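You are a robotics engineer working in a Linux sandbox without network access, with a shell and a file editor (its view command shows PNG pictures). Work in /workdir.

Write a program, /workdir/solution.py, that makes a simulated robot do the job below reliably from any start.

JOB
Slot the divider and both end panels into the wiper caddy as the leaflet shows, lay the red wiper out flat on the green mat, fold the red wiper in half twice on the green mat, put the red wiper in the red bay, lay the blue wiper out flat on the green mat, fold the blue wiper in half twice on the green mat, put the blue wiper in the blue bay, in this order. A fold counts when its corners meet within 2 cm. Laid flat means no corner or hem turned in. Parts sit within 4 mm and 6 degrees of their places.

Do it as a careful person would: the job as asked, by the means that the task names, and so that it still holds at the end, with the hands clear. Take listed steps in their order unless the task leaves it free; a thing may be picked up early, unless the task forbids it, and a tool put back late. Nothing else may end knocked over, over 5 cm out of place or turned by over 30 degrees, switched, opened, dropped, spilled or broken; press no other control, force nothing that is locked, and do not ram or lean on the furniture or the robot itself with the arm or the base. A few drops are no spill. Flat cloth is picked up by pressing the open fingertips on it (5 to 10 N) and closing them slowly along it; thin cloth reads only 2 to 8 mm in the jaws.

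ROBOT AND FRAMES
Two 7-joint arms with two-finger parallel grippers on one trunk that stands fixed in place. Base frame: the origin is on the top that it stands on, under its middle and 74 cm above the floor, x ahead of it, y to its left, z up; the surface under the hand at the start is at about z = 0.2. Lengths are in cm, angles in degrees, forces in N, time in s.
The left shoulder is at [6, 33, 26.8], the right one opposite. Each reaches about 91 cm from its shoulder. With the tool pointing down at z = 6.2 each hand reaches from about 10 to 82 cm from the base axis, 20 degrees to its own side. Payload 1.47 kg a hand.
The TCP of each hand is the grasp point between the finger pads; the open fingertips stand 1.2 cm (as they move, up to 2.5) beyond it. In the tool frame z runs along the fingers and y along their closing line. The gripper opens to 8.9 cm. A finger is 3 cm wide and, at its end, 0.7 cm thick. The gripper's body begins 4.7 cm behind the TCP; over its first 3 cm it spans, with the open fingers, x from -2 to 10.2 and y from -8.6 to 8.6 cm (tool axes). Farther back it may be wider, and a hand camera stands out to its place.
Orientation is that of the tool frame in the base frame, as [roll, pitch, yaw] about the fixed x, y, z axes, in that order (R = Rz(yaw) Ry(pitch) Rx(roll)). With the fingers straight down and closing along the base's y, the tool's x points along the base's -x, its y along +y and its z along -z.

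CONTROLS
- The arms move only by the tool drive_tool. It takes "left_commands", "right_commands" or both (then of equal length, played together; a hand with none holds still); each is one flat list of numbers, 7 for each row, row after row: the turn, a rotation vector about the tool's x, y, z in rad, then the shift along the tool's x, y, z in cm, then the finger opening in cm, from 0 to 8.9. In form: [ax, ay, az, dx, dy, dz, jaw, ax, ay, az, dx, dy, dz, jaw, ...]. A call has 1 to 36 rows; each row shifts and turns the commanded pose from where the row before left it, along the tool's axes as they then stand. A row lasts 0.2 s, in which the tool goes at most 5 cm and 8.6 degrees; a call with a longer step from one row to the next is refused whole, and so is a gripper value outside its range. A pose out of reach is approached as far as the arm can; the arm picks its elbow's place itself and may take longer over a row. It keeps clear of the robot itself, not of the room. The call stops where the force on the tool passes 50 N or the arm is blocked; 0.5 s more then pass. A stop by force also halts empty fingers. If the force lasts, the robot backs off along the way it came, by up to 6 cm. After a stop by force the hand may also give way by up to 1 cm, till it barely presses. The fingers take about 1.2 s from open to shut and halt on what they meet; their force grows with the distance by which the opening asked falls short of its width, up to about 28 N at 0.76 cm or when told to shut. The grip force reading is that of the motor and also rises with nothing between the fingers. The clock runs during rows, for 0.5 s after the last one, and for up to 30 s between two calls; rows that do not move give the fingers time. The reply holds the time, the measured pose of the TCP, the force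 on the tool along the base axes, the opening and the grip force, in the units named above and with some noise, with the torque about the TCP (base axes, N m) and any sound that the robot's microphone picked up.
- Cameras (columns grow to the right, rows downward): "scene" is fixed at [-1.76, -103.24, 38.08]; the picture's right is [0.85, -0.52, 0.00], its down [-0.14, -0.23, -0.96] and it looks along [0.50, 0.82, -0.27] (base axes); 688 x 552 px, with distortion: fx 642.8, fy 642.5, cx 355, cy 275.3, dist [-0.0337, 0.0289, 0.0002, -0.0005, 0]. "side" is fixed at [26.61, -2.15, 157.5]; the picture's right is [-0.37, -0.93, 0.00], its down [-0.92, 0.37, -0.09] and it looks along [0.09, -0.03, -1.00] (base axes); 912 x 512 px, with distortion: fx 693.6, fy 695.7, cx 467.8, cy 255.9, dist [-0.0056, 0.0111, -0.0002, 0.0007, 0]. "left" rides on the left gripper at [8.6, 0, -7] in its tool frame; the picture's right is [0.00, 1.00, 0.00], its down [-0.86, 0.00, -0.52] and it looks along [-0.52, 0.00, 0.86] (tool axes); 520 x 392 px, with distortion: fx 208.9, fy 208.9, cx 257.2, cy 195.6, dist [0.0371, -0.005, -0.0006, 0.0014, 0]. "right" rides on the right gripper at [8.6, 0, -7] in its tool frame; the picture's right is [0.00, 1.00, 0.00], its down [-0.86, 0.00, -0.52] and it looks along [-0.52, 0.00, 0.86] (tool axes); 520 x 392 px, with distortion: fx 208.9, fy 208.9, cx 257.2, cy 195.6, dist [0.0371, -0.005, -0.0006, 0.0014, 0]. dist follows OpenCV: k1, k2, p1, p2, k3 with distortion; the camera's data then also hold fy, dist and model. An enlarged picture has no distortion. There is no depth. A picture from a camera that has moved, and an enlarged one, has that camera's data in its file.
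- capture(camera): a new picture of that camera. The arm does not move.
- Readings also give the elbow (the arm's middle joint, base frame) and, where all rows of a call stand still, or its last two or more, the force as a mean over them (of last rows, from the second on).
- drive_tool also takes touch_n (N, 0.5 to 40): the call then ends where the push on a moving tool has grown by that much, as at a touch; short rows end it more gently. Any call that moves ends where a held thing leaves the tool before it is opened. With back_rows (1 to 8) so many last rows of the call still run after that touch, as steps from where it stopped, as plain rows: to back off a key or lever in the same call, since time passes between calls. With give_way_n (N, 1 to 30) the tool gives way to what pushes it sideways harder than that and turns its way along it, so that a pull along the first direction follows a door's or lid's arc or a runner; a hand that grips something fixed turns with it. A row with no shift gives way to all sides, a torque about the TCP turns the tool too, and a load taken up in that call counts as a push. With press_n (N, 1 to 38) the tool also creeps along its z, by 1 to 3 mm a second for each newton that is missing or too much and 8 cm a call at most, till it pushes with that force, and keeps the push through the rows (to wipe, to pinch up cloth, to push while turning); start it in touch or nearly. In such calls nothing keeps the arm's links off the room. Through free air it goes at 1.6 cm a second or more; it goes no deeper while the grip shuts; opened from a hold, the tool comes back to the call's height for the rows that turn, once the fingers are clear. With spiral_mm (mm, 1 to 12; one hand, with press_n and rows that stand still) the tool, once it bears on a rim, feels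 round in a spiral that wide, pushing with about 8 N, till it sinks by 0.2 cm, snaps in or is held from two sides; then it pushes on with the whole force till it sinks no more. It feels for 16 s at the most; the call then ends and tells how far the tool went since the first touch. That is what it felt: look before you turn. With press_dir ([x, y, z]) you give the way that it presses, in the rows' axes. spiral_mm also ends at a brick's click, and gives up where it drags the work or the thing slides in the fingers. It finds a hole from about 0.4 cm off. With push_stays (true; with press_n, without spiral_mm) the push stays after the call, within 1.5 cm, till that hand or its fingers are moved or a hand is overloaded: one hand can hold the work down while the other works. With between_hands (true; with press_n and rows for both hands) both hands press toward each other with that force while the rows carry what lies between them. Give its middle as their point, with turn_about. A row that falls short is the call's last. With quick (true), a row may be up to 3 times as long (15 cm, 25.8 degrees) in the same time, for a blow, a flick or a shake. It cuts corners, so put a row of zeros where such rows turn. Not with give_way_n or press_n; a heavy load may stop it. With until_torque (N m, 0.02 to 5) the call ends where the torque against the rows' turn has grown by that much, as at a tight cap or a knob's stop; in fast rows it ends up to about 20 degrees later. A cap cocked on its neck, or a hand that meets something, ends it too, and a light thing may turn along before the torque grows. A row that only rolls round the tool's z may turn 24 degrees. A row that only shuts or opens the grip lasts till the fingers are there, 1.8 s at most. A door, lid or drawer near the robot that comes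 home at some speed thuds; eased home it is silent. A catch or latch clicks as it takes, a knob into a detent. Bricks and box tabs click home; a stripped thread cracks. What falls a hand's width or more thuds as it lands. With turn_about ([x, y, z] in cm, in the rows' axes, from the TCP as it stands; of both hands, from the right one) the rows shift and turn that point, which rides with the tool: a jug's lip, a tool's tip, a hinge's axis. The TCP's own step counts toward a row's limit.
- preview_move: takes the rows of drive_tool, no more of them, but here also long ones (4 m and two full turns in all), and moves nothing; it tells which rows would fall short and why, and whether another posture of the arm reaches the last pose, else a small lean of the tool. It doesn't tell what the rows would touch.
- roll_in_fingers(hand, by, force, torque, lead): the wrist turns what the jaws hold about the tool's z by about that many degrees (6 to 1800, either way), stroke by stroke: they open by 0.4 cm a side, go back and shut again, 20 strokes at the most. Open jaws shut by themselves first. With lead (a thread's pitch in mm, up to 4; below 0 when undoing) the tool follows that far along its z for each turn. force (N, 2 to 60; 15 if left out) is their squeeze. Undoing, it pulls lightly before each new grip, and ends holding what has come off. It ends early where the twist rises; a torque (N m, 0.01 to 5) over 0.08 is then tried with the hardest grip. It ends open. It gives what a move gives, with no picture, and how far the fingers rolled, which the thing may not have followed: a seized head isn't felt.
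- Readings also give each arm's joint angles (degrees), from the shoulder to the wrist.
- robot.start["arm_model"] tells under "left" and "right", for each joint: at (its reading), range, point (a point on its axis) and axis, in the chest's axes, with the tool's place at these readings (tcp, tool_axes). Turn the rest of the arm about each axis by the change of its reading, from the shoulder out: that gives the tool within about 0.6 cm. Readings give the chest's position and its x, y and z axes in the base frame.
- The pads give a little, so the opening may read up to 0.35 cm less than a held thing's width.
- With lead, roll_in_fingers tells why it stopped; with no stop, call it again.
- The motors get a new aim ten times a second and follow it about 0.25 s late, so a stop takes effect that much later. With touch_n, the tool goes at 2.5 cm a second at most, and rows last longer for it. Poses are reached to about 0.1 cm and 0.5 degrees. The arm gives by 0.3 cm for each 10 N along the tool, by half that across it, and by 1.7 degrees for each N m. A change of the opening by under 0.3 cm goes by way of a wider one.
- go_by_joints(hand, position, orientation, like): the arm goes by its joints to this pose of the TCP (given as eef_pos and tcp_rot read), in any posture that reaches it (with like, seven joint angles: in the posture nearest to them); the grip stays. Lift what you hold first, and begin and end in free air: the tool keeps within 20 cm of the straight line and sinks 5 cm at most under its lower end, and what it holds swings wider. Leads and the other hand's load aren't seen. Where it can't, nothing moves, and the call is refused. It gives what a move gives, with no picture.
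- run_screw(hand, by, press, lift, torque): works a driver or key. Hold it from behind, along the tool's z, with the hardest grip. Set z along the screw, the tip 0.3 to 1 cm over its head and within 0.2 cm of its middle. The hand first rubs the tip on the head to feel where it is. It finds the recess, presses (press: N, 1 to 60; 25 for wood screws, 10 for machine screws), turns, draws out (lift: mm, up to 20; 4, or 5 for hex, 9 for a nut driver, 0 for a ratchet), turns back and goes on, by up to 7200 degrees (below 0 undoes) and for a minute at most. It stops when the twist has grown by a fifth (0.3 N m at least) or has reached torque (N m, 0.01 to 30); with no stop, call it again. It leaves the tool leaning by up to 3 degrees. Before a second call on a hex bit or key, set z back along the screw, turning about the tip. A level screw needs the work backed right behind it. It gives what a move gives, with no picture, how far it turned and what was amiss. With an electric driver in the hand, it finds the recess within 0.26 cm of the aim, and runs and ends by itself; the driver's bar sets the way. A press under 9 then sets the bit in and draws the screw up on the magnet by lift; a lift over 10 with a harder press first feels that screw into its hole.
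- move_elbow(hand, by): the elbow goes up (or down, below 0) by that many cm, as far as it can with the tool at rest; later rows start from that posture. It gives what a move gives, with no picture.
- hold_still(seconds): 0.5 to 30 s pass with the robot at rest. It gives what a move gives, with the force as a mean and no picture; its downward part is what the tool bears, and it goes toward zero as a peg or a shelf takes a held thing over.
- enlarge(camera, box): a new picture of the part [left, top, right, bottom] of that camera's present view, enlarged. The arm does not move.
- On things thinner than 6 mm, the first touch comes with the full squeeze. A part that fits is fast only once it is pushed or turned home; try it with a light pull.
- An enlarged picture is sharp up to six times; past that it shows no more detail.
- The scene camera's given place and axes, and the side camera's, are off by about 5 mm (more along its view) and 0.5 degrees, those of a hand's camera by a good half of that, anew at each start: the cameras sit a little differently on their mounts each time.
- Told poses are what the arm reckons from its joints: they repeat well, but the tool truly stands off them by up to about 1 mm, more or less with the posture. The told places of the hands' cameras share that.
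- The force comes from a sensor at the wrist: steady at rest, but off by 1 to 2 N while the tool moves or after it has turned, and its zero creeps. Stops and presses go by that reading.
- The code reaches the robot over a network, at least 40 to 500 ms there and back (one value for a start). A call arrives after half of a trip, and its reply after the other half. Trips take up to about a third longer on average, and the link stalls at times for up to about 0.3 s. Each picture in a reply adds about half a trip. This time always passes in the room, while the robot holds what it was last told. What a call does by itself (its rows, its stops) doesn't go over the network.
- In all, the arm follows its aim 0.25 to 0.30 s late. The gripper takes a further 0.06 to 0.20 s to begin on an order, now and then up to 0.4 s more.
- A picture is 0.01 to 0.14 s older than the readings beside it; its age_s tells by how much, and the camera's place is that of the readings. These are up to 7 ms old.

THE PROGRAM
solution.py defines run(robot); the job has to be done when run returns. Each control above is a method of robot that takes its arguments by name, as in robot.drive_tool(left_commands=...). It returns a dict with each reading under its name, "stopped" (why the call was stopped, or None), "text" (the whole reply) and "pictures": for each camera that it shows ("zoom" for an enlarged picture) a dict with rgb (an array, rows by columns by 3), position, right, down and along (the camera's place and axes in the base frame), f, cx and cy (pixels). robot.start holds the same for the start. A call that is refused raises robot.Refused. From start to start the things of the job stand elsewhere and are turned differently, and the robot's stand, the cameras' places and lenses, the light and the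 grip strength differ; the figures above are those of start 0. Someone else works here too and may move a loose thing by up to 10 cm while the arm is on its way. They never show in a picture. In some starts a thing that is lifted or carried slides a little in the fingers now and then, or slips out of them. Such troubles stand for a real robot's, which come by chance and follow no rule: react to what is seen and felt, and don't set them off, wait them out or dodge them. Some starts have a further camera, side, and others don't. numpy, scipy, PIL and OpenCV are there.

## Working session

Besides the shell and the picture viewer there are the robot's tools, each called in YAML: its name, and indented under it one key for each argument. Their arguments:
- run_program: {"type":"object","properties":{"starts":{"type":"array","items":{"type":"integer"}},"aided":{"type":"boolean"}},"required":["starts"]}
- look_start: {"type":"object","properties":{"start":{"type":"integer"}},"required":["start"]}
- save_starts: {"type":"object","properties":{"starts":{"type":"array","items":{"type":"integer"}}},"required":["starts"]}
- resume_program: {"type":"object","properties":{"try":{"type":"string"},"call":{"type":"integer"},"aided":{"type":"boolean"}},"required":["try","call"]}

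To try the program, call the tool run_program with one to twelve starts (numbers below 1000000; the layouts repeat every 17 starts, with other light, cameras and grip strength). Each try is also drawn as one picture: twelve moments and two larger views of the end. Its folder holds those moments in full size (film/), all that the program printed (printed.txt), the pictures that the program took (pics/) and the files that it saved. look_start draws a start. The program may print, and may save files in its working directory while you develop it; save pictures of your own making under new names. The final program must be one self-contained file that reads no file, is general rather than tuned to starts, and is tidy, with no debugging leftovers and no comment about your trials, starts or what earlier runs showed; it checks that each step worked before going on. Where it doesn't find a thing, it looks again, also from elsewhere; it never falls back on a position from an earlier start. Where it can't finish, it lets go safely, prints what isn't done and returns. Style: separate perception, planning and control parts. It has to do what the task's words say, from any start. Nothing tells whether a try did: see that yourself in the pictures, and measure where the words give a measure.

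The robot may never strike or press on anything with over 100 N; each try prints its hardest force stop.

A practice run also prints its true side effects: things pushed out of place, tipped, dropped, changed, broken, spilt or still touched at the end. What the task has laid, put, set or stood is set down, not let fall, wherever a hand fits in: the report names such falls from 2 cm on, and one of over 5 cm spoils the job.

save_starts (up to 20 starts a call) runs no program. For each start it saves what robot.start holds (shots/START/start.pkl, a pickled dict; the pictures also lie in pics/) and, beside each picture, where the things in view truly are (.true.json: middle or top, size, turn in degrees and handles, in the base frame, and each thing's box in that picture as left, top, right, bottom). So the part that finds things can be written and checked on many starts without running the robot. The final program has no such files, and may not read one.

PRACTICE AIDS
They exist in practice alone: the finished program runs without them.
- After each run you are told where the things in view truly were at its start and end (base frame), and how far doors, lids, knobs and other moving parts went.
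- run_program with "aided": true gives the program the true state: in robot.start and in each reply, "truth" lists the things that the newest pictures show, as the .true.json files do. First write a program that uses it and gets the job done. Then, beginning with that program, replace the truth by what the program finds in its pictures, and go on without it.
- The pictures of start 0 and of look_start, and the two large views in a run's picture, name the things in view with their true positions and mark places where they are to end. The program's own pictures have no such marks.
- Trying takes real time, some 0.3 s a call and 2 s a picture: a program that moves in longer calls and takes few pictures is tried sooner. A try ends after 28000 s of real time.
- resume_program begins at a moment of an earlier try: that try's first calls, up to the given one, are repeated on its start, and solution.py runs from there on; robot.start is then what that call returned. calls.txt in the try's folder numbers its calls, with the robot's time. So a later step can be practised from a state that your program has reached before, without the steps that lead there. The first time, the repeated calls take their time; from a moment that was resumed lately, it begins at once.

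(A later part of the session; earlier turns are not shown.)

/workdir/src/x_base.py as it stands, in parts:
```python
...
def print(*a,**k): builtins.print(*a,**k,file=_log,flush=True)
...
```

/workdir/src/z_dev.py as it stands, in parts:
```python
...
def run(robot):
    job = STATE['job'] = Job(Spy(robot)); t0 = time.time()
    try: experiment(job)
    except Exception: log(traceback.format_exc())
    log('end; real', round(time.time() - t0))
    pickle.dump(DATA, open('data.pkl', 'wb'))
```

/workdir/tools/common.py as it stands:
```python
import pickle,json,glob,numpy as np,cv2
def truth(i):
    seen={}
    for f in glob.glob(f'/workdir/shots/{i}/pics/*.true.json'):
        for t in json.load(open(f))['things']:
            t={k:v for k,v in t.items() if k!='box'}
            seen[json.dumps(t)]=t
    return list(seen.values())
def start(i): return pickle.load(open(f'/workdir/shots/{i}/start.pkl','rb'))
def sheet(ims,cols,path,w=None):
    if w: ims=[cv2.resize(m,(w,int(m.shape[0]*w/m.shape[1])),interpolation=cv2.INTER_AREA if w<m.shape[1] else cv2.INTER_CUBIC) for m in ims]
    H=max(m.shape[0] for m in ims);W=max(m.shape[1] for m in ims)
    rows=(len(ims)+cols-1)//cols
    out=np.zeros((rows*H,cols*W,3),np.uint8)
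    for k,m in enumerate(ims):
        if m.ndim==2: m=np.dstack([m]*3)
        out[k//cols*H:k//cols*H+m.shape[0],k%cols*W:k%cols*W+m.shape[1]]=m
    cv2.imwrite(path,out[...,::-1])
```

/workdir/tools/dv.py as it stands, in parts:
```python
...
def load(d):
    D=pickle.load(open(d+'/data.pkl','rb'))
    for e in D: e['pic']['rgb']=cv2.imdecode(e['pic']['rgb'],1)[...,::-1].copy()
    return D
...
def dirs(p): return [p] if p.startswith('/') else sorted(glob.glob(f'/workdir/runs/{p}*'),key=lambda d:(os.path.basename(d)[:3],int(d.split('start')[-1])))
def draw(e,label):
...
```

```bash
cd /workdir; cat > tools/zooms.py <<'EOF'
import sys; sys.path[:0]=['/workdir/tools','/tmp']
from dv import *
# zooms.py cols width run... : the final picture of each see_wiper
ims=[]
for p in sys.argv[3:]:
    for d in dirs('/workdir/runs/'+p if 'start' in p else p):
        ims+=[draw(e,d.split('start')[-1][-6:]) for e in load(d) if e.get('outline') is not None]
print(len(ims)); sheet(ims,int(sys.argv[1]),'/workdir/v/a.png',int(sys.argv[2]))
EOF
python tools/zooms.py 9 220 027_start0 027_start2 027_start7 027_start9 027_start12 027_start16
```

```text
54
```

View /workdir/v/a.png

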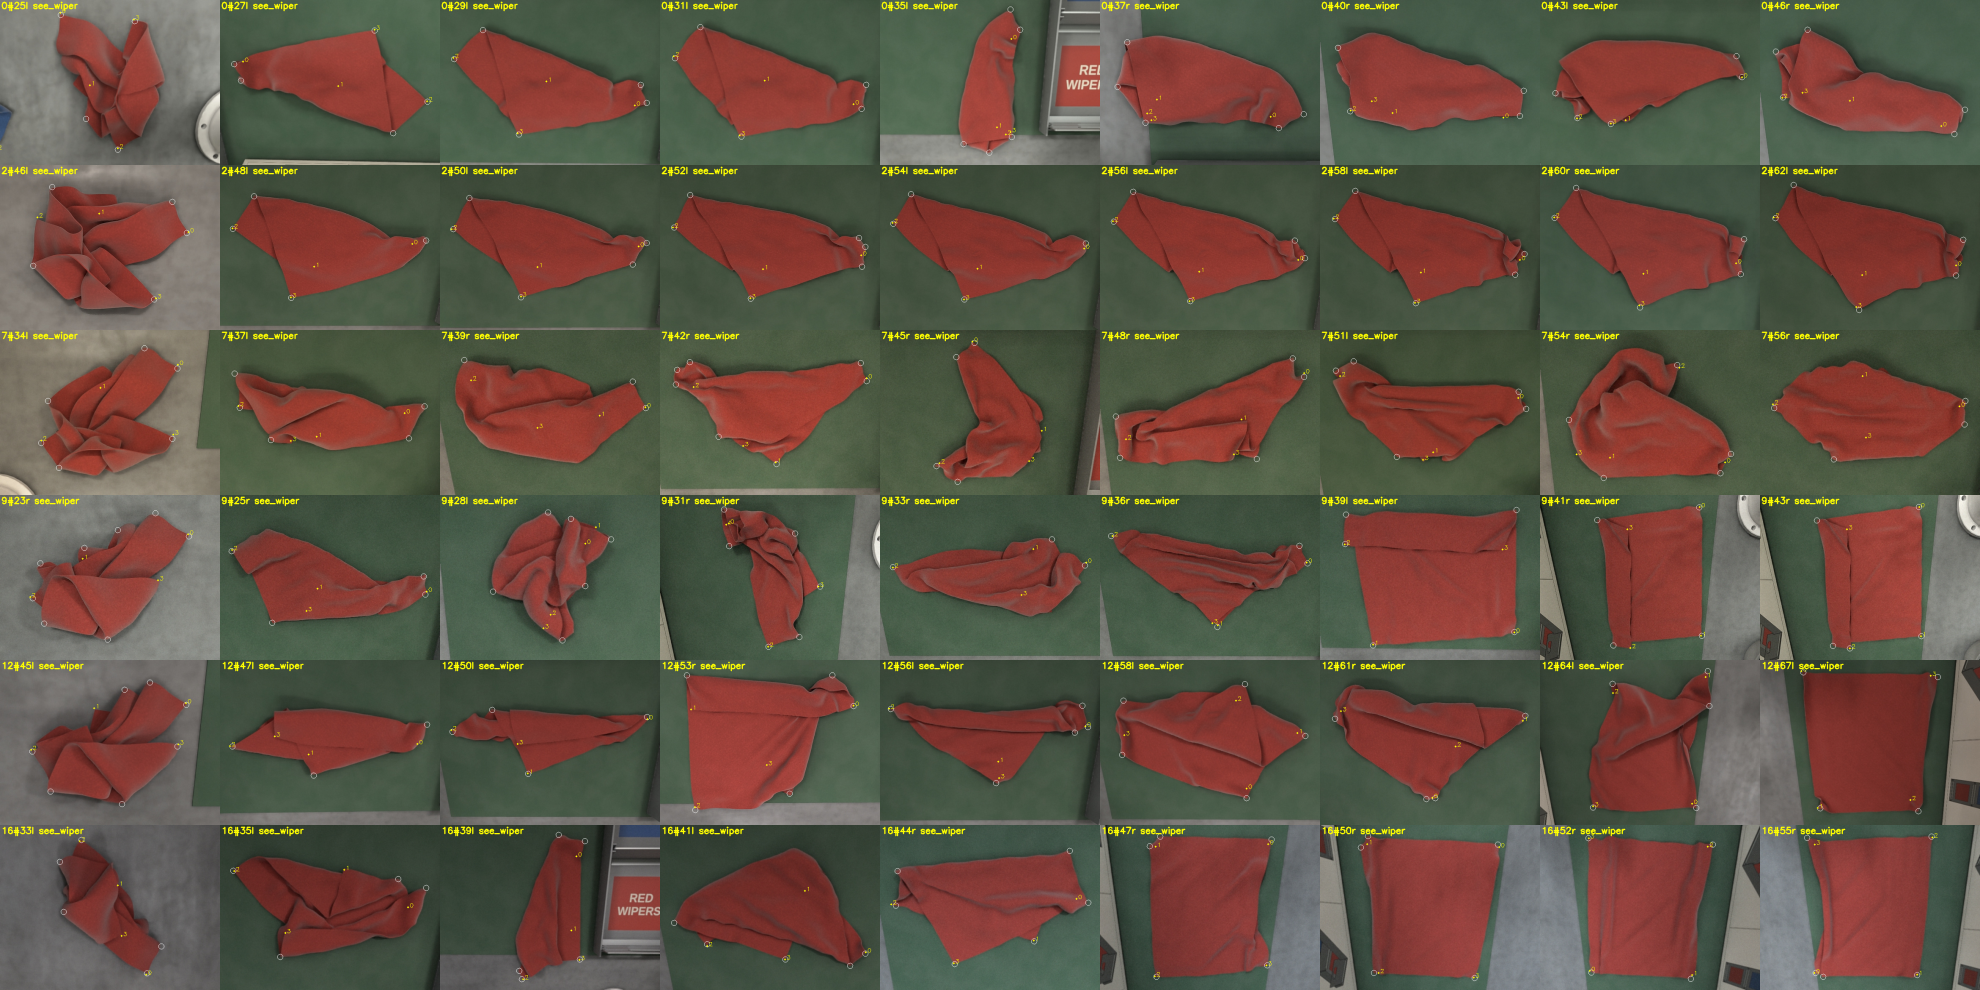

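```bash
cd /workdir; for s in 0 1 2 3 4 5 6 7 9 12 14 16; do echo == $s; sed '/VARIANT/,$d' runs/027_start$s/log.txt | grep -E "plan_insertion|slot_panel|inspect|!.*(touch|stopped|thud|click)" | sed -e 's/plan_insertion//; s/the commanded pose.*//; s/stops so far[^|]*|//' | cut -c1-130 | head -24; done | head -230; sed -n 40,50p runs/027_start0/calls.txt | cut -c1-200
```

```text
== 0
  36.7    right (0, 0, 0.0) pick [24.2, -22.0, 4.7, -171.9] place [41.5, -40.7, 4.1, -89.9]
  40.6   inspect #8 right 0.59 err [0.1, 0.11] 0.8 yaw -172
  63.8   slot_panel True 0.0
  69.1    right (180, 0, 0.0) pick [41.2, -18.9, 6.7, -291.0] place [59.3, -40.7, 6.1, -269.9]
  72.3   inspect #10 right 0.59 err [-0.0, -0.07] 0.0 yaw -291
  96.0   slot_panel False 1.39
 117.8    right (180, 0, 0.0) pick [41.0, -18.8, 6.7, -290.5] place [59.4, -41.1, 6.1, -269.8]
 121.7   inspect #14 right 0.64 err [-0.08, -0.15] 0.5 yaw -291
 142.7   slot_panel False 2.66
 164.0    right (180, 0, 0.0) pick [41.1, -18.9, 6.7, -290.5] place [59.3, -40.7, 6.1, -269.8]
 167.8   inspect #18 right 0.65 err [-0.1, -0.09] 0.5 yaw -290
 190.3   slot_panel True -0.01
 195.6    right (180, 0, 0.0) pick [24.4, -4.3, 6.7, -140.5] place [23.8, -40.7, 6.1, -89.9]
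 200.1   inspect #20 right 0.58 err [-0.15, 0.02] 0.1 yaw -141
 223.0   slot_panel True 0.14
== 1
  50.8    right (0, 0, 0.0) pick [33.4, 17.5, 4.7, -90.1] place [41.5, -5.7, 4.1, -89.9]
  57.0   inspect #8 right 0.63 err [-0.1, -0.11] 0.1 yaw -90
  80.1    right (180, 0, 0.0) pick [33.4, 17.6, 4.7, -89.9] place [41.5, -6.1, 4.1, -90.0]
  84.9   inspect #12 right 0.64 err [-0.12, -0.09] 0.1 yaw -90
 107.8    right (180, 0, 0.0) pick [33.4, 17.7, 4.7, -90.0] place [41.5, -5.8, 4.1, -89.9]
 112.8   inspect #16 right 0.62 err [-0.11, -0.11] 0.1 yaw -90
 136.0    right (0, 0, 0.0) pick [33.4, 17.7, 4.7, -89.8] place [41.5, -6.1, 4.1, -90.0]
 141.2   inspect #20 right 0.63 err [-0.13, -0.08] 0.1 yaw -90
 164.0    right (180, 0, 0.0) pick [33.4, 17.7, 4.7, -89.8] place [41.5, -5.7, 4.1, -89.9]
 168.6   inspect #24 right 0.63 err [-0.1, -0.1] 0.2 yaw -90
 191.7    right (0, 0, 0.0) pick [33.4, 17.7, 4.7, -89.9] place [41.5, -6.1, 4.1, -89.8]
 196.4   inspect #28 right 0.62 err [-0.09, -0.07] 0.1 yaw -90
== 2
  47.5    right (180, 0, 0.0) pick [33.0, 14.1, 4.7, -89.3] place [41.5, -15.8, 4.1, -90.1]
  52.9   inspect #8 right 0.65 err [0.1, -0.14] -0.1 yaw -89
  75.2   slot_panel False 3.38
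 107.1    right (0, 0, 0.0) pick [32.7, 14.3, 4.7, -89.0] place [41.5, -16.3, 4.1, -90.1]
 112.4   inspect #12 right 0.69 err [0.07, -0.02] -0.0 yaw -89
 133.4   slot_panel False 1.02
 165.7    right (0, 0, 0.0) pick [32.7, 14.4, 4.7, -89.3] place [41.5, -15.9, 4.1, -90.1]
 170.8   inspect #16 right 0.69 err [0.07, -0.04] -0.3 yaw -89
 190.8   slot_panel False 2.75
 222.3    right (180, 0, 0.0) pick [32.7, 14.6, 4.7, -89.0] place [41.5, -16.2, 4.1, -90.0]
 227.7   inspect #20 right 0.68 err [0.07, -0.08] -0.0 yaw -89
 249.0   slot_panel True -0.02
 255.8    right (180, 0, 0.0) pick [42.8, 12.2, 6.7, -234.4] place [59.3, -15.9, 6.1, -270.1]
 259.9   inspect #22 right 0.65 err [-0.04, 0.12] 0.1 yaw -234
 285.8   slot_panel True 0.01
 292.0    right (180, 0, 0.0) pick [22.3, 10.7, 6.7, -136.2] place [23.7, -15.8, 6.1, -90.1]
 296.8   inspect #24 right 0.65 err [-0.0, 0.12] -0.2 yaw -136
 319.9   slot_panel False 1.01
 350.2    right (0, 0, 0.0) pick [22.5, 11.0, 6.7, -136.3] place [23.7, -16.1, 6.1, -90.3]
 355.4   inspect #28 right 0.57 err [0.02, 0.14] -0.3 yaw -136
 375.7   slot_panel False 1.2
 406.6    right (0, 0, 0.0) pick [22.6, 10.9, 6.7, -136.2] place [23.7, -15.7, 6.1, -90.2]
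 411.9   inspect #32 right 0.60 err [-0.06, -0.03] -0.3 yaw -136
 430.9   slot_panel False 3.68
== 3
  25.3    right (0, 0, 0.0) pick [32.4, -12.4, 4.7, -107.9] place [41.5, -35.6, 4.1, -89.8]
  29.7   inspect #7 right 0.68 err [-0.12, -0.18] 0.2 yaw -108
  52.2   slot_panel False 3.1
  75.0    right (0, 0, 0.0) pick [32.3, -12.3, 4.7, -107.4] place [41.5, -36.0, 4.1, -89.8]
  79.2   inspect #11 right 0.68 err [-0.18, -0.11] 0.6 yaw -107
 100.5   slot_panel False 3.36
 100.5       ! stopped in row 10 (right hand): the held thing left the tool; 
== 4
  46.7    right (0, 0, 0.0) pick [26.8, -6.2, 4.7, -79.9] place [36.4, -30.8, 4.1, -90.1]
  51.5   inspect #8 right 0.61 err [-0.02, -0.14] 0.3 yaw -80
  75.4   slot_panel False 3.41
 106.7    right (0, 0, 0.0) pick [26.5, -5.8, 4.7, -80.2] place [36.4, -31.2, 4.1, -90.0]
 110.9   inspect #12 right 0.66 err [0.05, -0.17] 0.4 yaw -80
 129.8   slot_panel False 2.81
 161.2    right (0, 0, 0.0) pick [26.3, -6.1, 4.7, -79.6] place [36.4, -30.8, 4.1, -90.2]
 165.4   inspect #16 right 0.65 err [0.03, -0.19] -0.6 yaw -80
 185.7   slot_panel True 0.02
 191.3    right (0, 0, 0.0) pick [41.7, -5.1, 6.7, -265.2] place [54.2, -30.8, 6.1, -270.0]
 194.8   inspect #18 right 0.57 err [0.02, -0.15] 0.9 yaw -265
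 206.6       ! stopped in row 8 (right hand): the held thing left the tool; 
 208.8   TROUBLE in slot_panel stopped in row 8 (right hand): the held thing left the tool; 
 221.7    right (180, 0, 0.0) pick [41.5, -5.1, 6.7, -264.3] place [54.2, -31.2, 6.1, -270.0]
 226.1   inspect #22 right 0.68 err [0.02, -0.19] -0.3 yaw -264
 235.6       ! stopped in row 8 (right hand): the held thing left the tool; 
 237.6   TROUBLE in slot_panel stopped in row 8 (right hand): the held thing left the tool; 
 251.6    right (180, 0, 0.0) pick [41.2, -5.0, 6.7, -264.1] place [54.2, -30.8, 6.1, -270.1]
 255.9   inspect #26 right 0.68 err [0.03, -0.14] -0.1 yaw -264
 278.4   slot_panel True 0.02
 286.7    right (0, -12, -4.5) pick [34.0, 6.5, 6.7, -94.7] place [18.6, -26.3, 6.1, -90.1]
 292.0   inspect #28 right 0.65 err [0.04, -0.21] 0.3 yaw -95
 314.0   slot_panel False 3.62
 345.0    right (0, -12, -4.5) pick [33.5, 6.9, 6.7, -93.9] place [18.6, -26.7, 6.1, -90.2]
== 5
  43.1    right (180, 0, 0.0) pick [46.5, -6.3, 4.7, -92.8] place [41.5, -30.7, 4.1, -89.9]
  48.4   inspect #8 right 0.51 err [-0.1, 0.14] 0.4 yaw -93
  73.3   slot_panel False 1.54
 109.0    right (0, 0, 0.0) pick [46.2, -6.0, 4.7, -92.4] place [41.4, -31.2, 4.1, -89.9]
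 114.5   inspect #12 right 0.65 err [-0.12, 0.18] -0.2 yaw -92
 135.2   slot_panel False 3.27
 168.2    right (0, 0, 0.0) pick [46.2, -6.0, 4.7, -92.3] place [41.5, -30.8, 4.1, -90.0]
 173.7   inspect #16 right 0.67 err [-0.02, 0.11] 0.0 yaw -92
 193.8   slot_panel False 3.5
 229.4    right (0, 0, 0.0) pick [46.1, -5.9, 4.7, -92.1] place [41.5, -31.2, 4.1, -89.9]
 235.0   inspect #20 right 0.64 err [0.0, 0.08] 0.5 yaw -92
 256.4   slot_panel True -0.07
 262.6    right (180, 0, 0.0) pick [37.8, -8.1, 6.7, -243.1] place [59.3, -30.7, 6.1, -269.9]
 266.9   inspect #22 right 0.56 err [0.03, -0.17] -0.1 yaw -243
 294.1   slot_panel True -0.21
 300.1    right (0, 0, 0.0) pick [28.3, -9.9, 6.7, -83.7] place [23.7, -30.8, 6.1, -89.9]
 304.7   inspect #24 right 0.59 err [0.03, 0.13] 0.2 yaw -84
 329.8   slot_panel False 1.34
 362.0    right (0, 0, 0.0) pick [28.3, -10.0, 6.7, -83.4] place [23.7, -31.1, 6.1, -89.9]
 366.5   inspect #28 right 0.66 err [0.04, 0.08] 0.4 yaw -83
 386.8   slot_panel False 3.06
 419.0    right (0, 0, 0.0) pick [28.1, -10.3, 6.7, -83.2] place [23.7, -30.7, 6.1, -89.9]
 423.5   inspect #32 right 0.64 err [0.05, 0.14] -0.4 yaw -83
 443.3   slot_panel False 2.67
== 6
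  44.8    right (180, 0, 0.0) pick [26.5, 11.4, 4.7, -61.7] place [36.5, -10.7, 4.1, -90.0]
  50.4   inspect #8 right 0.61 err [-0.04, -0.07] 0.5 yaw -62
  74.1   slot_panel False 3.12
 106.2    right (180, 0, 0.0) pick [26.3, 11.7, 4.7, -61.3] place [36.5, -11.1, 4.1, -89.9]
 111.9   inspect #14 right 0.66 err [-0.11, -0.05] -0.1 yaw -61
 131.5   slot_panel True -0.1
 138.1    right (0, 12, 0.0) pick [39.3, 19.5, 6.7, -97.5] place [54.3, -10.7, 6.1, -89.9]
 141.9   inspect #16 right 0.69 err [-0.06, -0.14] -0.2 yaw -98
 162.5   slot_panel True 0.1
 172.4    left (180, 0, 0.0) pick [9.4, 13.5, 6.7, 180.3] place [18.7, -10.7, 6.1, 90.0]
 179.2   inspect #18 left 0.58 err [0.06, 0.02] 0.3 yaw 180
 205.1   slot_panel False 2.26
 231.9    right (0, 0, 0.0) pick [9.4, 13.8, 6.7, -178.8] place [18.7, -11.0, 6.1, -90.2]
 235.7   inspect #22 right 0.56 err [0.12, -0.03] 0.2 yaw -179
 243.2       ! stopped in row 8 (right hand): the held thing left the tool; 
 245.2   TROUBLE in slot_panel stopped in row 8 (right hand): the held thing left the tool; 
 260.5    right (0, 0, 0.0) pick [9.4, 14.0, 6.7, -178.0] place [18.7, -10.7, 6.1, -90.0]
 264.6   inspect #26 right 0.57 err [0.08, 0.01] -0.6 yaw -178
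 285.1   slot_panel False 1.06
 309.8    right (0, 0, 0.0) pick [9.5, 14.5, 6.7, -178.4] place [18.7, -11.0, 6.1, -90.2]
 314.1   inspect #30 right 0.56 err [0.1, 0.04] 0.4 yaw -178
 321.6       ! stopped in row 7 (right hand): the held thing left the tool; 
 323.6   TROUBLE in slot_panel stopped in row 7 (right hand): the held thing left the tool; 
 338.7    right (0, 0, 0.0) pick [9.5, 14.6, 6.7, -178.3] place [18.7, -10.6, 6.1, -90.1]
== 7
  48.0    right (0, 0, 0.0) pick [27.1, -26.3, 4.7, -266.0] place [36.4, -50.8, 4.1, -270.0]
  52.1   inspect #8 right 0.68 err [-0.01, -0.1] -0.2 yaw -266
  80.8    right (0, 0, 0.0) pick [29.7, -18.8, 4.7, -266.1] place [36.4, -51.2, 4.1, -270.0]
  85.0   inspect #12 right 0.68 err [-0.01, -0.15] -0.1 yaw -266
  93.0       ! stopped in row 9 (right hand): the held thing left the tool; 
  95.3   TROUBLE in slot_panel stopped in row 9 (right hand): the held thing left the tool; 
 120.1    right (180, 0, 0.0) pick [29.5, -18.8, 4.7, -267.6] place [36.4, -50.8, 4.1, -270.0]
 124.5   inspect #16 right 0.66 err [-0.05, -0.16] -0.4 yaw -268
 144.3   slot_panel False 3.23
 177.8    right (180, 0, 0.0) pick [29.4, -18.8, 4.7, -267.5] place [36.5, -51.2, 4.1, -270.0]
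 182.2   inspect #20 right 0.65 err [-0.0, -0.18] -0.5 yaw -268
 202.7   slot_panel False 1.82
 236.3    right (0, 0, 0.0) pick [29.2, -18.7, 4.7, -267.6] place [36.5, -50.8, 4.1, -270.0]
 240.6   inspect #24 right 0.67 err [-0.06, -0.08] 0.3 yaw -268
 262.1   slot_panel True -0.06
 268.5    right (180, 0, 0.0) pick [38.1, -22.4, 6.7, -283.0] place [54.2, -50.8, 6.1, -270.0]
 272.2   inspect #26 right 0.67 err [0.0, -0.12] -0.2 yaw -283
 293.5   slot_panel True 0.07
 300.1    right (180, 0, 0.0) pick [21.4, -24.5, 6.7, -267.5] place [18.6, -50.8, 6.1, -270.0]
 304.2   inspect #28 right 0.66 err [-0.03, -0.14] -0.7 yaw -267
 325.6   slot_panel True 0.57
== 9
  62.9    right (0, 0, 0.0) pick [26.8, -29.5, 4.7, -250.4] place [36.5, -50.8, 4.1, -270.1]
  69.7   inspect #10 right 0.67 err [0.03, 0.08] -0.4 yaw -250
  91.7   slot_panel False 2.48
 116.4    right (180, 0, 0.0) pick [26.5, -29.3, 4.7, -250.1] place [36.4, -51.2, 4.1, -270.0]
 122.9   inspect #14 right 0.65 err [-0.05, 0.15] -0.6 yaw -250
 145.0   slot_panel True -0.02
 152.2    right (180, 0, 0.0) pick [40.7, -19.0, 6.7, -117.0] place [54.3, -50.8, 6.1, -270.0]
 157.5   inspect #16 right 0.66 err [-0.01, 0.14] 0.2 yaw -117
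 185.5   slot_panel True -0.06
 192.2    right (180, -12, 0.0) pick [18.0, -23.1, 6.7, -79.9] place [18.7, -50.8, 6.1, -270.0]
 199.0   inspect #18 right 0.58 err [-0.03, -0.15] 0.5 yaw -80
 231.8   slot_panel True -0.06
== 12
  37.0    right (180, 0, 0.0) pick [10.4, -6.4, 4.7, -103.7] place [41.4, -25.7, 4.1, -90.1]
  45.6   inspect #8 right 0.48 err [0.04, 0.17] -0.1 yaw -104
  68.3   slot_panel False 0.67
  99.9    right (180, 0, 0.0) pick [10.0, -6.2, 4.7, -104.6] place [41.4, -26.1, 4.1, -90.2]
 104.6   inspect #12 right 0.51 err [-0.04, 0.11] 0.0 yaw -105
 124.7   slot_panel False 1.77
 156.0    right (180, 0, 0.0) pick [9.9, -6.2, 4.7, -104.6] place [41.4, -25.7, 4.1, -90.1]
 160.8   inspect #16 right 0.53 err [0.06, 0.12] -0.1 yaw -105
 181.7   slot_panel True 0.19
 188.4    right (0, 0, 0.0) pick [42.6, 2.1, 6.7, -108.3] place [59.3, -25.8, 6.1, -270.2]
 192.2   inspect #18 right 0.66 err [0.03, -0.18] -0.3 yaw -108
 215.7   slot_panel True 0.07
 221.1    right (180, 0, 0.0) pick [30.1, 3.2, 6.7, -102.4] place [23.6, -25.6, 6.1, -90.3]
 225.6   inspect #20 right 0.69 err [0.06, 0.12] -0.6 yaw -102
 246.8   slot_panel False 2.56
 276.9    right (180, 0, 0.0) pick [30.0, 3.4, 6.7, -102.8] place [23.6, -26.0, 6.1, -90.1]
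 281.2   inspect #24 right 0.67 err [0.12, 0.15] 0.2 yaw -103
 299.8   slot_panel False 3.74
 329.6    right (180, 0, 0.0) pick [29.9, 3.2, 6.7, -102.7] place [23.7, -25.6, 6.1, -90.2]
 333.9   inspect #28 right 0.67 err [0.04, 0.12] 0.3 yaw -103
 353.9   slot_panel False 1.68
 383.6    right (0, 0, 0.0) pick [29.8, 3.5, 6.7, -102.2] place [23.6, -25.8, 6.1, -90.6]
 388.2   inspect #32 right 0.67 err [0.04, 0.16] 0.3 yaw -102
 407.6   slot_panel False 2.37
== 14
  38.8    right (0, 0, 0.0) pick [34.5, -25.1, 4.7, -99.4] place [41.7, -45.8, 4.1, -90.3]
  43.0   inspect #8 right 0.57 err [0.23, -0.1] -0.6 yaw -99
  66.0   slot_panel False 3.24
  66.0       ! stopped in row 15 (right hand): the held thing left the tool; 
 118.2    right (180, 0, 0.0) pick [20.8, -15.9, 4.7, -152.7] place [41.8, -46.2, 4.1, -90.3]
 123.5   inspect #18 right 0.68 err [14.08, 19.17] -52.7 yaw -153
 140.8   slot_panel False 6.72
 197.3    right (0, 0, 0.0) pick [20.6, -16.2, 4.7, -152.0] place [41.9, -45.8, 4.1, -90.4]
 202.4   inspect #28 right 0.70 err [16.91, 20.73] -70.2 yaw -152
 227.1   slot_panel True -0.02
 263.0    right (180, 0, 0.0) pick [48.2, -15.6, 6.7, -280.5] place [59.7, -46.0, 6.1, -270.3]
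 267.6   inspect #36 right 0.66 err [-0.01, 0.35] -0.6 yaw -280
 289.8   slot_panel False 3.2
== 16
  40.5    right (0, 0, 0.0) pick [38.8, -3.8, 4.7, -78.4] place [41.5, -35.8, 4.1, -89.8]
  45.7   inspect #8 right 0.55 err [0.06, -0.02] 0.5 yaw -78
  70.9   slot_panel False 2.35
 104.9    right (0, 0, 0.0) pick [38.6, -3.4, 4.7, -76.9] place [41.5, -36.2, 4.1, -89.8]
 109.5   inspect #12 right 0.71 err [0.04, -0.07] 0.0 yaw -77
 131.3   slot_panel True -0.04
 138.1    right (180, 0, 0.0) pick [40.2, -20.9, 6.7, -181.5] place [59.3, -35.7, 6.1, -269.7]
 141.6   inspect #14 right 0.62 err [0.02, -0.02] 1.1 yaw -182
 165.7   slot_panel False 0.66
 191.5    right (0, 0, 0.0) pick [40.2, -20.8, 6.7, -179.7] place [59.3, -36.1, 6.1, -269.7]
 196.6   inspect #18 right 0.68 err [0.01, 0.05] 0.3 yaw -180
 217.7   slot_panel False 2.97
 242.4    right (180, 0, 0.0) pick [39.0, -20.9, 6.7, -179.7] place [59.3, -35.7, 6.1, -269.8]
 247.6   inspect #22 right 0.67 err [0.03, 0.03] 0.8 yaw -180
 270.2   slot_panel True 0.1
 285.0    left (0, 12, 0.0) pick [25.4, -16.0, 6.7, 90.2] place [23.7, -35.9, 6.1, 90.2]
 290.7   inspect #24 left 0.69 err [0.03, 0.06] -0.1 yaw 90
 312.0   slot_panel False 3.48
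40 58.8 s drive_tool
41 60.5 s drive_tool
42 63.8 s drive_tool
43 65.4 s drive_tool
44 66.4 s drive_tool
45 66.5 s preview_move
46 68.3 s drive_tool
47 69.1 s drive_tool
48 69.1 s enlarge
49 69.5 s preview_move
50 69.6 s preview_move
```

```bash
cd /workdir; for s in 2 5 12; do echo == $s; grep -E "is_seated|survey" runs/027_start$s/log.txt | cut -c1-220; done; grep -n "touch_n" old/src_026/f_rig.py old/src_026/g_job.py; ls runs/027_start2 runs/027_start2/pics | head -30; tail -5 runs/027_start2/printed.txt
```

```text
== 2
  33.2   survey [41.51, -16.05] -0.07 {'left': [-0.18, 0.19, 0.26, -0.09, 0.14, 0.18], 'right': [-0.23, -0.18, -0.32, 0.04, 0.02, -0.08]}
  91.2   is_seated #9 False score 0.10 off [-0.25, -0.26] -0.5 caddy [41.53, -16.05] -0.1 TRUE ([41.5, -16.0, 3.0], -90.0) ([32.8, 14.4, 2.7], -89.0, 0)
 149.2   is_seated #13 False score 0.10 off [0.19, 0.22] -0.2 caddy [41.5, -16.07] -0.1 TRUE ([41.5, -16.0, 3.0], -90.0) ([32.8, 14.4, 2.7], -89.0, 0)
 206.4   is_seated #17 False score 0.10 off [-0.0, 0.16] 1.1 caddy [41.49, -16.0] -0.0 TRUE ([41.5, -16.0, 3.0], -90.0) ([32.8, 14.6, 2.7], -89.0, 0)
 255.8   is_seated #21 True score 0.62 off [-0.0, -0.11] -0.4 caddy [41.51, -16.06] -0.1 TRUE ([41.5, -16.0, 3.0], -90.0) ([41.6, -16.1, 3.1], -90.0, 0)
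 292.0   is_seated #23 True score 0.57 off [0.03, 0.15] -0.2 caddy [41.52, -16.02] -0.1 TRUE ([41.5, -16.0, 3.0], -90.0) ([59.4, -15.9, 4.9], 90.0, 0)
 334.6   is_seated #25 False score 0.19 off [0.36, -1.01] 0.2 caddy [41.5, -15.96] -0.3 TRUE ([41.5, -15.9, 3.0], -90.0) ([22.3, 11.0, 4.5], -136.0, 0)
 390.6   is_seated #29 False score 0.19 off [0.4, -0.74] -0.2 caddy [41.49, -15.98] -0.2 TRUE ([41.5, -15.9, 3.0], -90.0) ([22.4, 10.8, 4.5], -136.0, 0)
 445.3   is_seated #33 False score 0.19 off [0.39, -0.72] -0.2 caddy [41.51, -16.0] -0.2 TRUE ([41.5, -15.9, 3.0], -90.0) ([22.4, 10.9, 4.5], -136.0, 0)
 501.2   is_seated #37 False score 0.19 off [0.39, -0.79] -0.2 caddy [41.5, -16.02] -0.2 TRUE ([41.5, -16.0, 3.0], -90.0) ([22.4, 10.7, 4.5], -136.0, 0)
 550.2   is_seated #41 True score 0.60 off [-0.02, 0.11] -0.5 caddy [41.5, -16.01] -0.2 TRUE ([41.5, -16.0, 3.0], -90.0) ([23.6, -15.8, 4.9], -90.0, 0)
== 5
  27.1   survey [41.51, -30.95] 0.12 {'left': [-0.22, -0.03, -0.35, -0.02, -0.1, 0.04], 'right': [0.03, 0.15, 0.38, 0.12, -0.26, -0.02]}
  90.6   is_seated #9 False score 0.11 off [0.04, -0.52] 1.5 caddy [41.44, -30.98] 0.1 TRUE ([41.5, -31.0, 3.0], -90.0) ([46.6, -6.0, 2.7], 88.0, 0)
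 150.6   is_seated #13 False score 0.11 off [-0.27, -0.57] -0.4 caddy [41.48, -30.99] 0.0 TRUE ([41.5, -31.0, 3.0], -90.0) ([46.5, -6.2, 2.7], 88.0, 0)
 210.5   is_seated #17 False score 0.13 off [-0.2, -0.33] -0.2 caddy [41.5, -30.97] 0.1 TRUE ([41.5, -31.0, 3.0], -90.0) ([46.3, -6.0, 2.7], 88.0, 0)
 262.6   is_seated #21 True score 0.60 off [-0.19, -0.11] -0.0 caddy [41.5, -30.97] 0.1 TRUE ([41.5, -31.0, 3.0], -90.0) ([41.4, -31.1, 3.1], 90.0, 0)
 300.1   is_seated #23 True score 0.57 off [-0.12, 0.1] -0.2 caddy [41.48, -30.97] 0.1 TRUE ([41.5, -31.0, 3.0], -90.0) ([59.3, -30.8, 4.9], -90.0, 0)
 343.8   is_seated #25 False score 0.18 off [0.49, -0.9] -0.2 caddy [41.51, -30.9] 0.1 TRUE ([41.5, -31.0, 3.0], -90.0) ([28.4, -10.1, 4.5], 96.0, 0)
 400.8   is_seated #29 False score 0.19 off [0.54, -1.05] 0.8 caddy [41.5, -30.92] 0.1 TRUE ([41.5, -31.0, 3.0], -90.0) ([28.3, -10.4, 4.5], 97.0, 0)
 457.2   is_seated #33 False score 0.17 off [0.54, -0.9] -0.4 caddy [41.49, -30.89] 0.1 TRUE ([41.5, -31.0, 3.0], -90.0) ([28.2, -10.3, 4.5], 96.0, 0)
 514.1   is_seated #37 False score 0.19 off [0.54, -0.89] -0.2 caddy [41.48, -30.94] 0.1 TRUE ([41.5, -31.0, 3.0], -90.0) ([28.1, -10.5, 4.5], 97.0, 0)
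 568.4   is_seated #41 False score 0.18 off [0.47, -0.85] -0.2 caddy [41.5, -30.9] 0.1 TRUE ([41.5, -31.0, 3.0], -90.0) ([27.9, -10.4, 4.5], 97.0, 0)
 626.4   is_seated #45 False score 0.18 off [0.54, -0.85] 0.0 caddy [41.49, -30.9] 0.1 TRUE ([41.5, -31.0, 3.0], -90.0) ([27.9, -10.5, 4.5], 97.0, 0)
    job.survey(); job.assemble(); job.look_over_mat()
== 12
  23.1   survey [41.43, -25.95] -0.09 {'left': [0.04, 0.15, 0.04, 0.03, -0.09, -0.16], 'right': [0.05, 0.03, 0.15, -0.09, -0.41, 0.03]}
  84.3   is_seated #9 False score 0.13 off [-0.21, -0.32] -0.2 caddy [41.44, -25.94] -0.2 TRUE ([41.5, -26.0, 3.0], -90.0) ([9.9, -6.4, 2.5], 75.0, 0)
 140.3   is_seated #13 False score 0.12 off [-0.07, -0.53] -1.4 caddy [41.44, -25.94] -0.1 TRUE ([41.5, -26.0, 3.0], -90.0) ([9.8, -6.4, 2.5], 75.0, 0)
 188.4   is_seated #17 True score 0.62 off [-0.09, 0.15] 0.1 caddy [41.46, -25.93] -0.2 TRUE ([41.5, -26.0, 3.0], -90.0) ([41.5, -25.9, 3.1], 90.0, 0)
 221.1   is_seated #19 True score 0.57 off [0.0, 0.19] -0.4 caddy [41.39, -25.93] -0.3 TRUE ([41.5, -26.0, 3.0], -90.0) ([59.3, -25.9, 4.9], 90.0, 0)
 261.2   is_seated #21 False score 0.19 off [0.4, -0.74] -0.3 caddy [41.45, -25.88] -0.1 TRUE ([41.5, -25.9, 3.0], -90.0) ([30.2, 3.3, 4.5], 77.0, 0)
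 313.7   is_seated #25 False score 0.19 off [0.4, -0.87] -0.3 caddy [41.45, -25.84] -0.2 TRUE ([41.5, -26.0, 3.0], -90.0) ([30.0, 3.2, 4.5], 77.0, 0)
 367.8   is_seated #29 False score 0.18 off [0.5, -0.94] 0.3 caddy [41.39, -25.78] -0.6 TRUE ([41.5, -25.9, 3.0], -90.0) ([29.9, 3.4, 4.5], 77.0, 0)
 420.6   is_seated #33 False score 0.19 off [0.46, -0.74] -0.1 caddy [41.41, -25.9] -0.1 TRUE ([41.4, -26.0, 3.0], -90.0) ([30.2, 4.9, 4.5], 77.0, 0)
 476.0   is_seated #37 False score 0.18 off [0.54, -1.1] 0.6 caddy [41.4, -25.87] -0.2 TRUE ([41.4, -26.0, 3.0], -90.0) ([30.2, 5.0, 4.5], 76.0, 0)
 522.8   is_seated #41 True score 0.60 off [0.03, -0.11] -0.5 caddy [41.41, -25.88] -0.1 TRUE ([41.4, -26.0, 3.0], -90.0) ([23.6, -26.0, 4.9], 90.0, 0)
old/src_026/f_rig.py:76:            if stopped and "touch_n" in options and "left the tool" not in stopped:
old/src_026/f_rig.py:129:        if self.move({hand: grip}, speed=1.0, touch_n=8.0):
old/src_026/f_rig.py:140:        self.move({hand: moved(place, dz=-1.0)}, speed=0.4, touch_n=6.0)
old/src_026/f_rig.py:165:        self.move({hand: moved(self.at[hand], SIDE[hand] * most * u) for hand in HANDS}, speed=0.3, touch_n=force)
old/src_026/g_job.py:31:            steps.append(lambda: rig.shift(holding, z=3.4, speed=0.5, touch_n=6.0))
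runs/027_start2:
calls.txt
data.pkl
film
film.png
log.txt
pics
printed.txt
solution.py

runs/027_start2/pics:
000_left.json
000_left.png
000_right.json
000_right.png
000_scene.json
000_scene.png
000_side.json
000_side.png
004_right.json
004_right.png
009_zoom.json
009_zoom.png
014_zoom.json
014_zoom.png
018_zoom.json
018_zoom.png
025_zoom.json
025_zoom.png
030_left.json
```

```bash
cd /workdir; grep -B8 -A1 "a pose was out of reach" runs/027_start{0,7,9}/log.txt | grep -v TRUE | cut -c16-330 | grep -v "stops so far" | head -60; grep -B3 "hem of the wiper is out" runs/027_start4/log.txt | cut -c1-300
```

```text
/log.txt- 345.7   tauten 1.3 gap 29.1
/log.txt- 366.7   see_wiper #35 l cover 0.297 dent 2.5 size [23.2, 6.8] short 12.4 open False flat False mat False whole True
/log.txt- 366.7   plan_spread [16.8, -20.9] [43.6, -24.6] off 5.5 4.7 ang 121 92 NONE
/log.txt- 366.7 > draw_out red
/log.txt- 371.3       preview: right hand would fall short: row 8, 9, 10 (row 8: joint 1 at its end (1 is at the shoulder); short by 3.7 cm and 4.0 deg
/log.txt- 375.7       ! right hand out of reach, approached as far as the arm can: row 1 (row 1: the arm would meet the robot's body; short by 1.7 cm and 0.0 degrees)
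/log.txt: 376.4   TROUBLE in draw_out a pose was out of reach
/log.txt- 376.4 > let_go

/log.txt- 343.4 VARIANT red (4.4, 2.8) 2.0 V4 (-7.0, 23.0)
/log.txt- 343.4 > flatten red 8
/log.txt- 351.5   see_wiper #34 l cover 0.245 dent 4.0 size [10.2, 15.3] short 11.8 open False flat False mat False whole True
/log.txt- 351.5 > draw_out red
/log.txt- 361.5   check_pinch {'left': 0.28}
/log.txt- 376.1       ! left hand out of reach, approached as far as the arm can: row 3 (row 3: the arm is stretched; short by 0.0 cm and 0.0 degrees)
/log.txt- 377.4       ! left hand out of reach, approached as far as the arm can: row 2 (row 2: the arm is stretched; short by 3.0 cm and 0.0 degrees)
/log.txt: 378.5   TROUBLE in draw_out a pose was out of reach
/log.txt- 378.5 > let_go

/log.txt- 491.2   check_pinch {'left': 0.29, 'right': 0.29}
/log.txt- 499.1   tauten 0.1 gap 19.5
/log.txt- 520.0   see_wiper #39 l cover 0.741 dent 1.2 size [20.9, 26.4] short 3.9 open False flat False mat True whole True
/log.txt- 520.0   plan_spread [16.6, -5.6] [19.5, -31.8] off 0.3 0.0 ang 88 112 lean 0 land 14.8 end -9.1 w [3.4, 3.4] yaws [276.3, -263.7]
/log.txt- 520.0 > spread red 0
/log.txt- 525.7       ! right hand out of reach, approached as far as the arm can: row 1 (row 1: the arm would meet the robot's body; short by 2.3 cm and 0.0 degrees)
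/log.txt: 526.7   TROUBLE in spread a pose was out of reach
/log.txt- 526.7 > let_go
/log.txt- 536.8   see_wiper #41 r cover 0.738 dent 1.1 size [21.1, 26.4] short 4.0 open False flat False mat True whole True
/log.txt- 536.8   plan_spread [16.6, -5.7] [19.5, -31.8] off 0.3 0.0 ang 87 110 lean 0 land 14.8 end -9.1 w [3.4, 3.4] yaws [276.3, -263.7]
/log.txt- 536.8 > spread red 0
/log.txt- 543.0       ! right hand out of reach, approached as far as the arm can: row 1 (row 1: the arm would meet the robot's body; short by 2.3 cm and 0.0 degrees)
/log.txt: 544.0   TROUBLE in spread a pose was out of reach
/log.txt- 544.0 > let_go
         TRUE [[40.5, -12.7, 0.3], [45.1, 14.2, 0.3], [18.3, 15.3, 0.9], [18.0, -12.4, 0.3]] open 0.92 top 2.1 sides [27.3, 26.8, 27.7, 22.5] max 38.0
 592.1 > slide_sheet red -4.031130908882268
 592.1       unworkable [('r', 0, 'R', [19.8, -10.9, 2.9, -270.1]), ('r', 1, 'R', [15.8, -11.3, 2.9, -270.1])]
 592.1   TROUBLE in slide_sheet the hem of the wiper is out of reach
```

```bash
cd /workdir; RAW=1 python tools/dv.py 3 620 027_start16:50 027_start12:67 027_start9:39 027_start2:48,50 027_start0:27
```

```text
6
```

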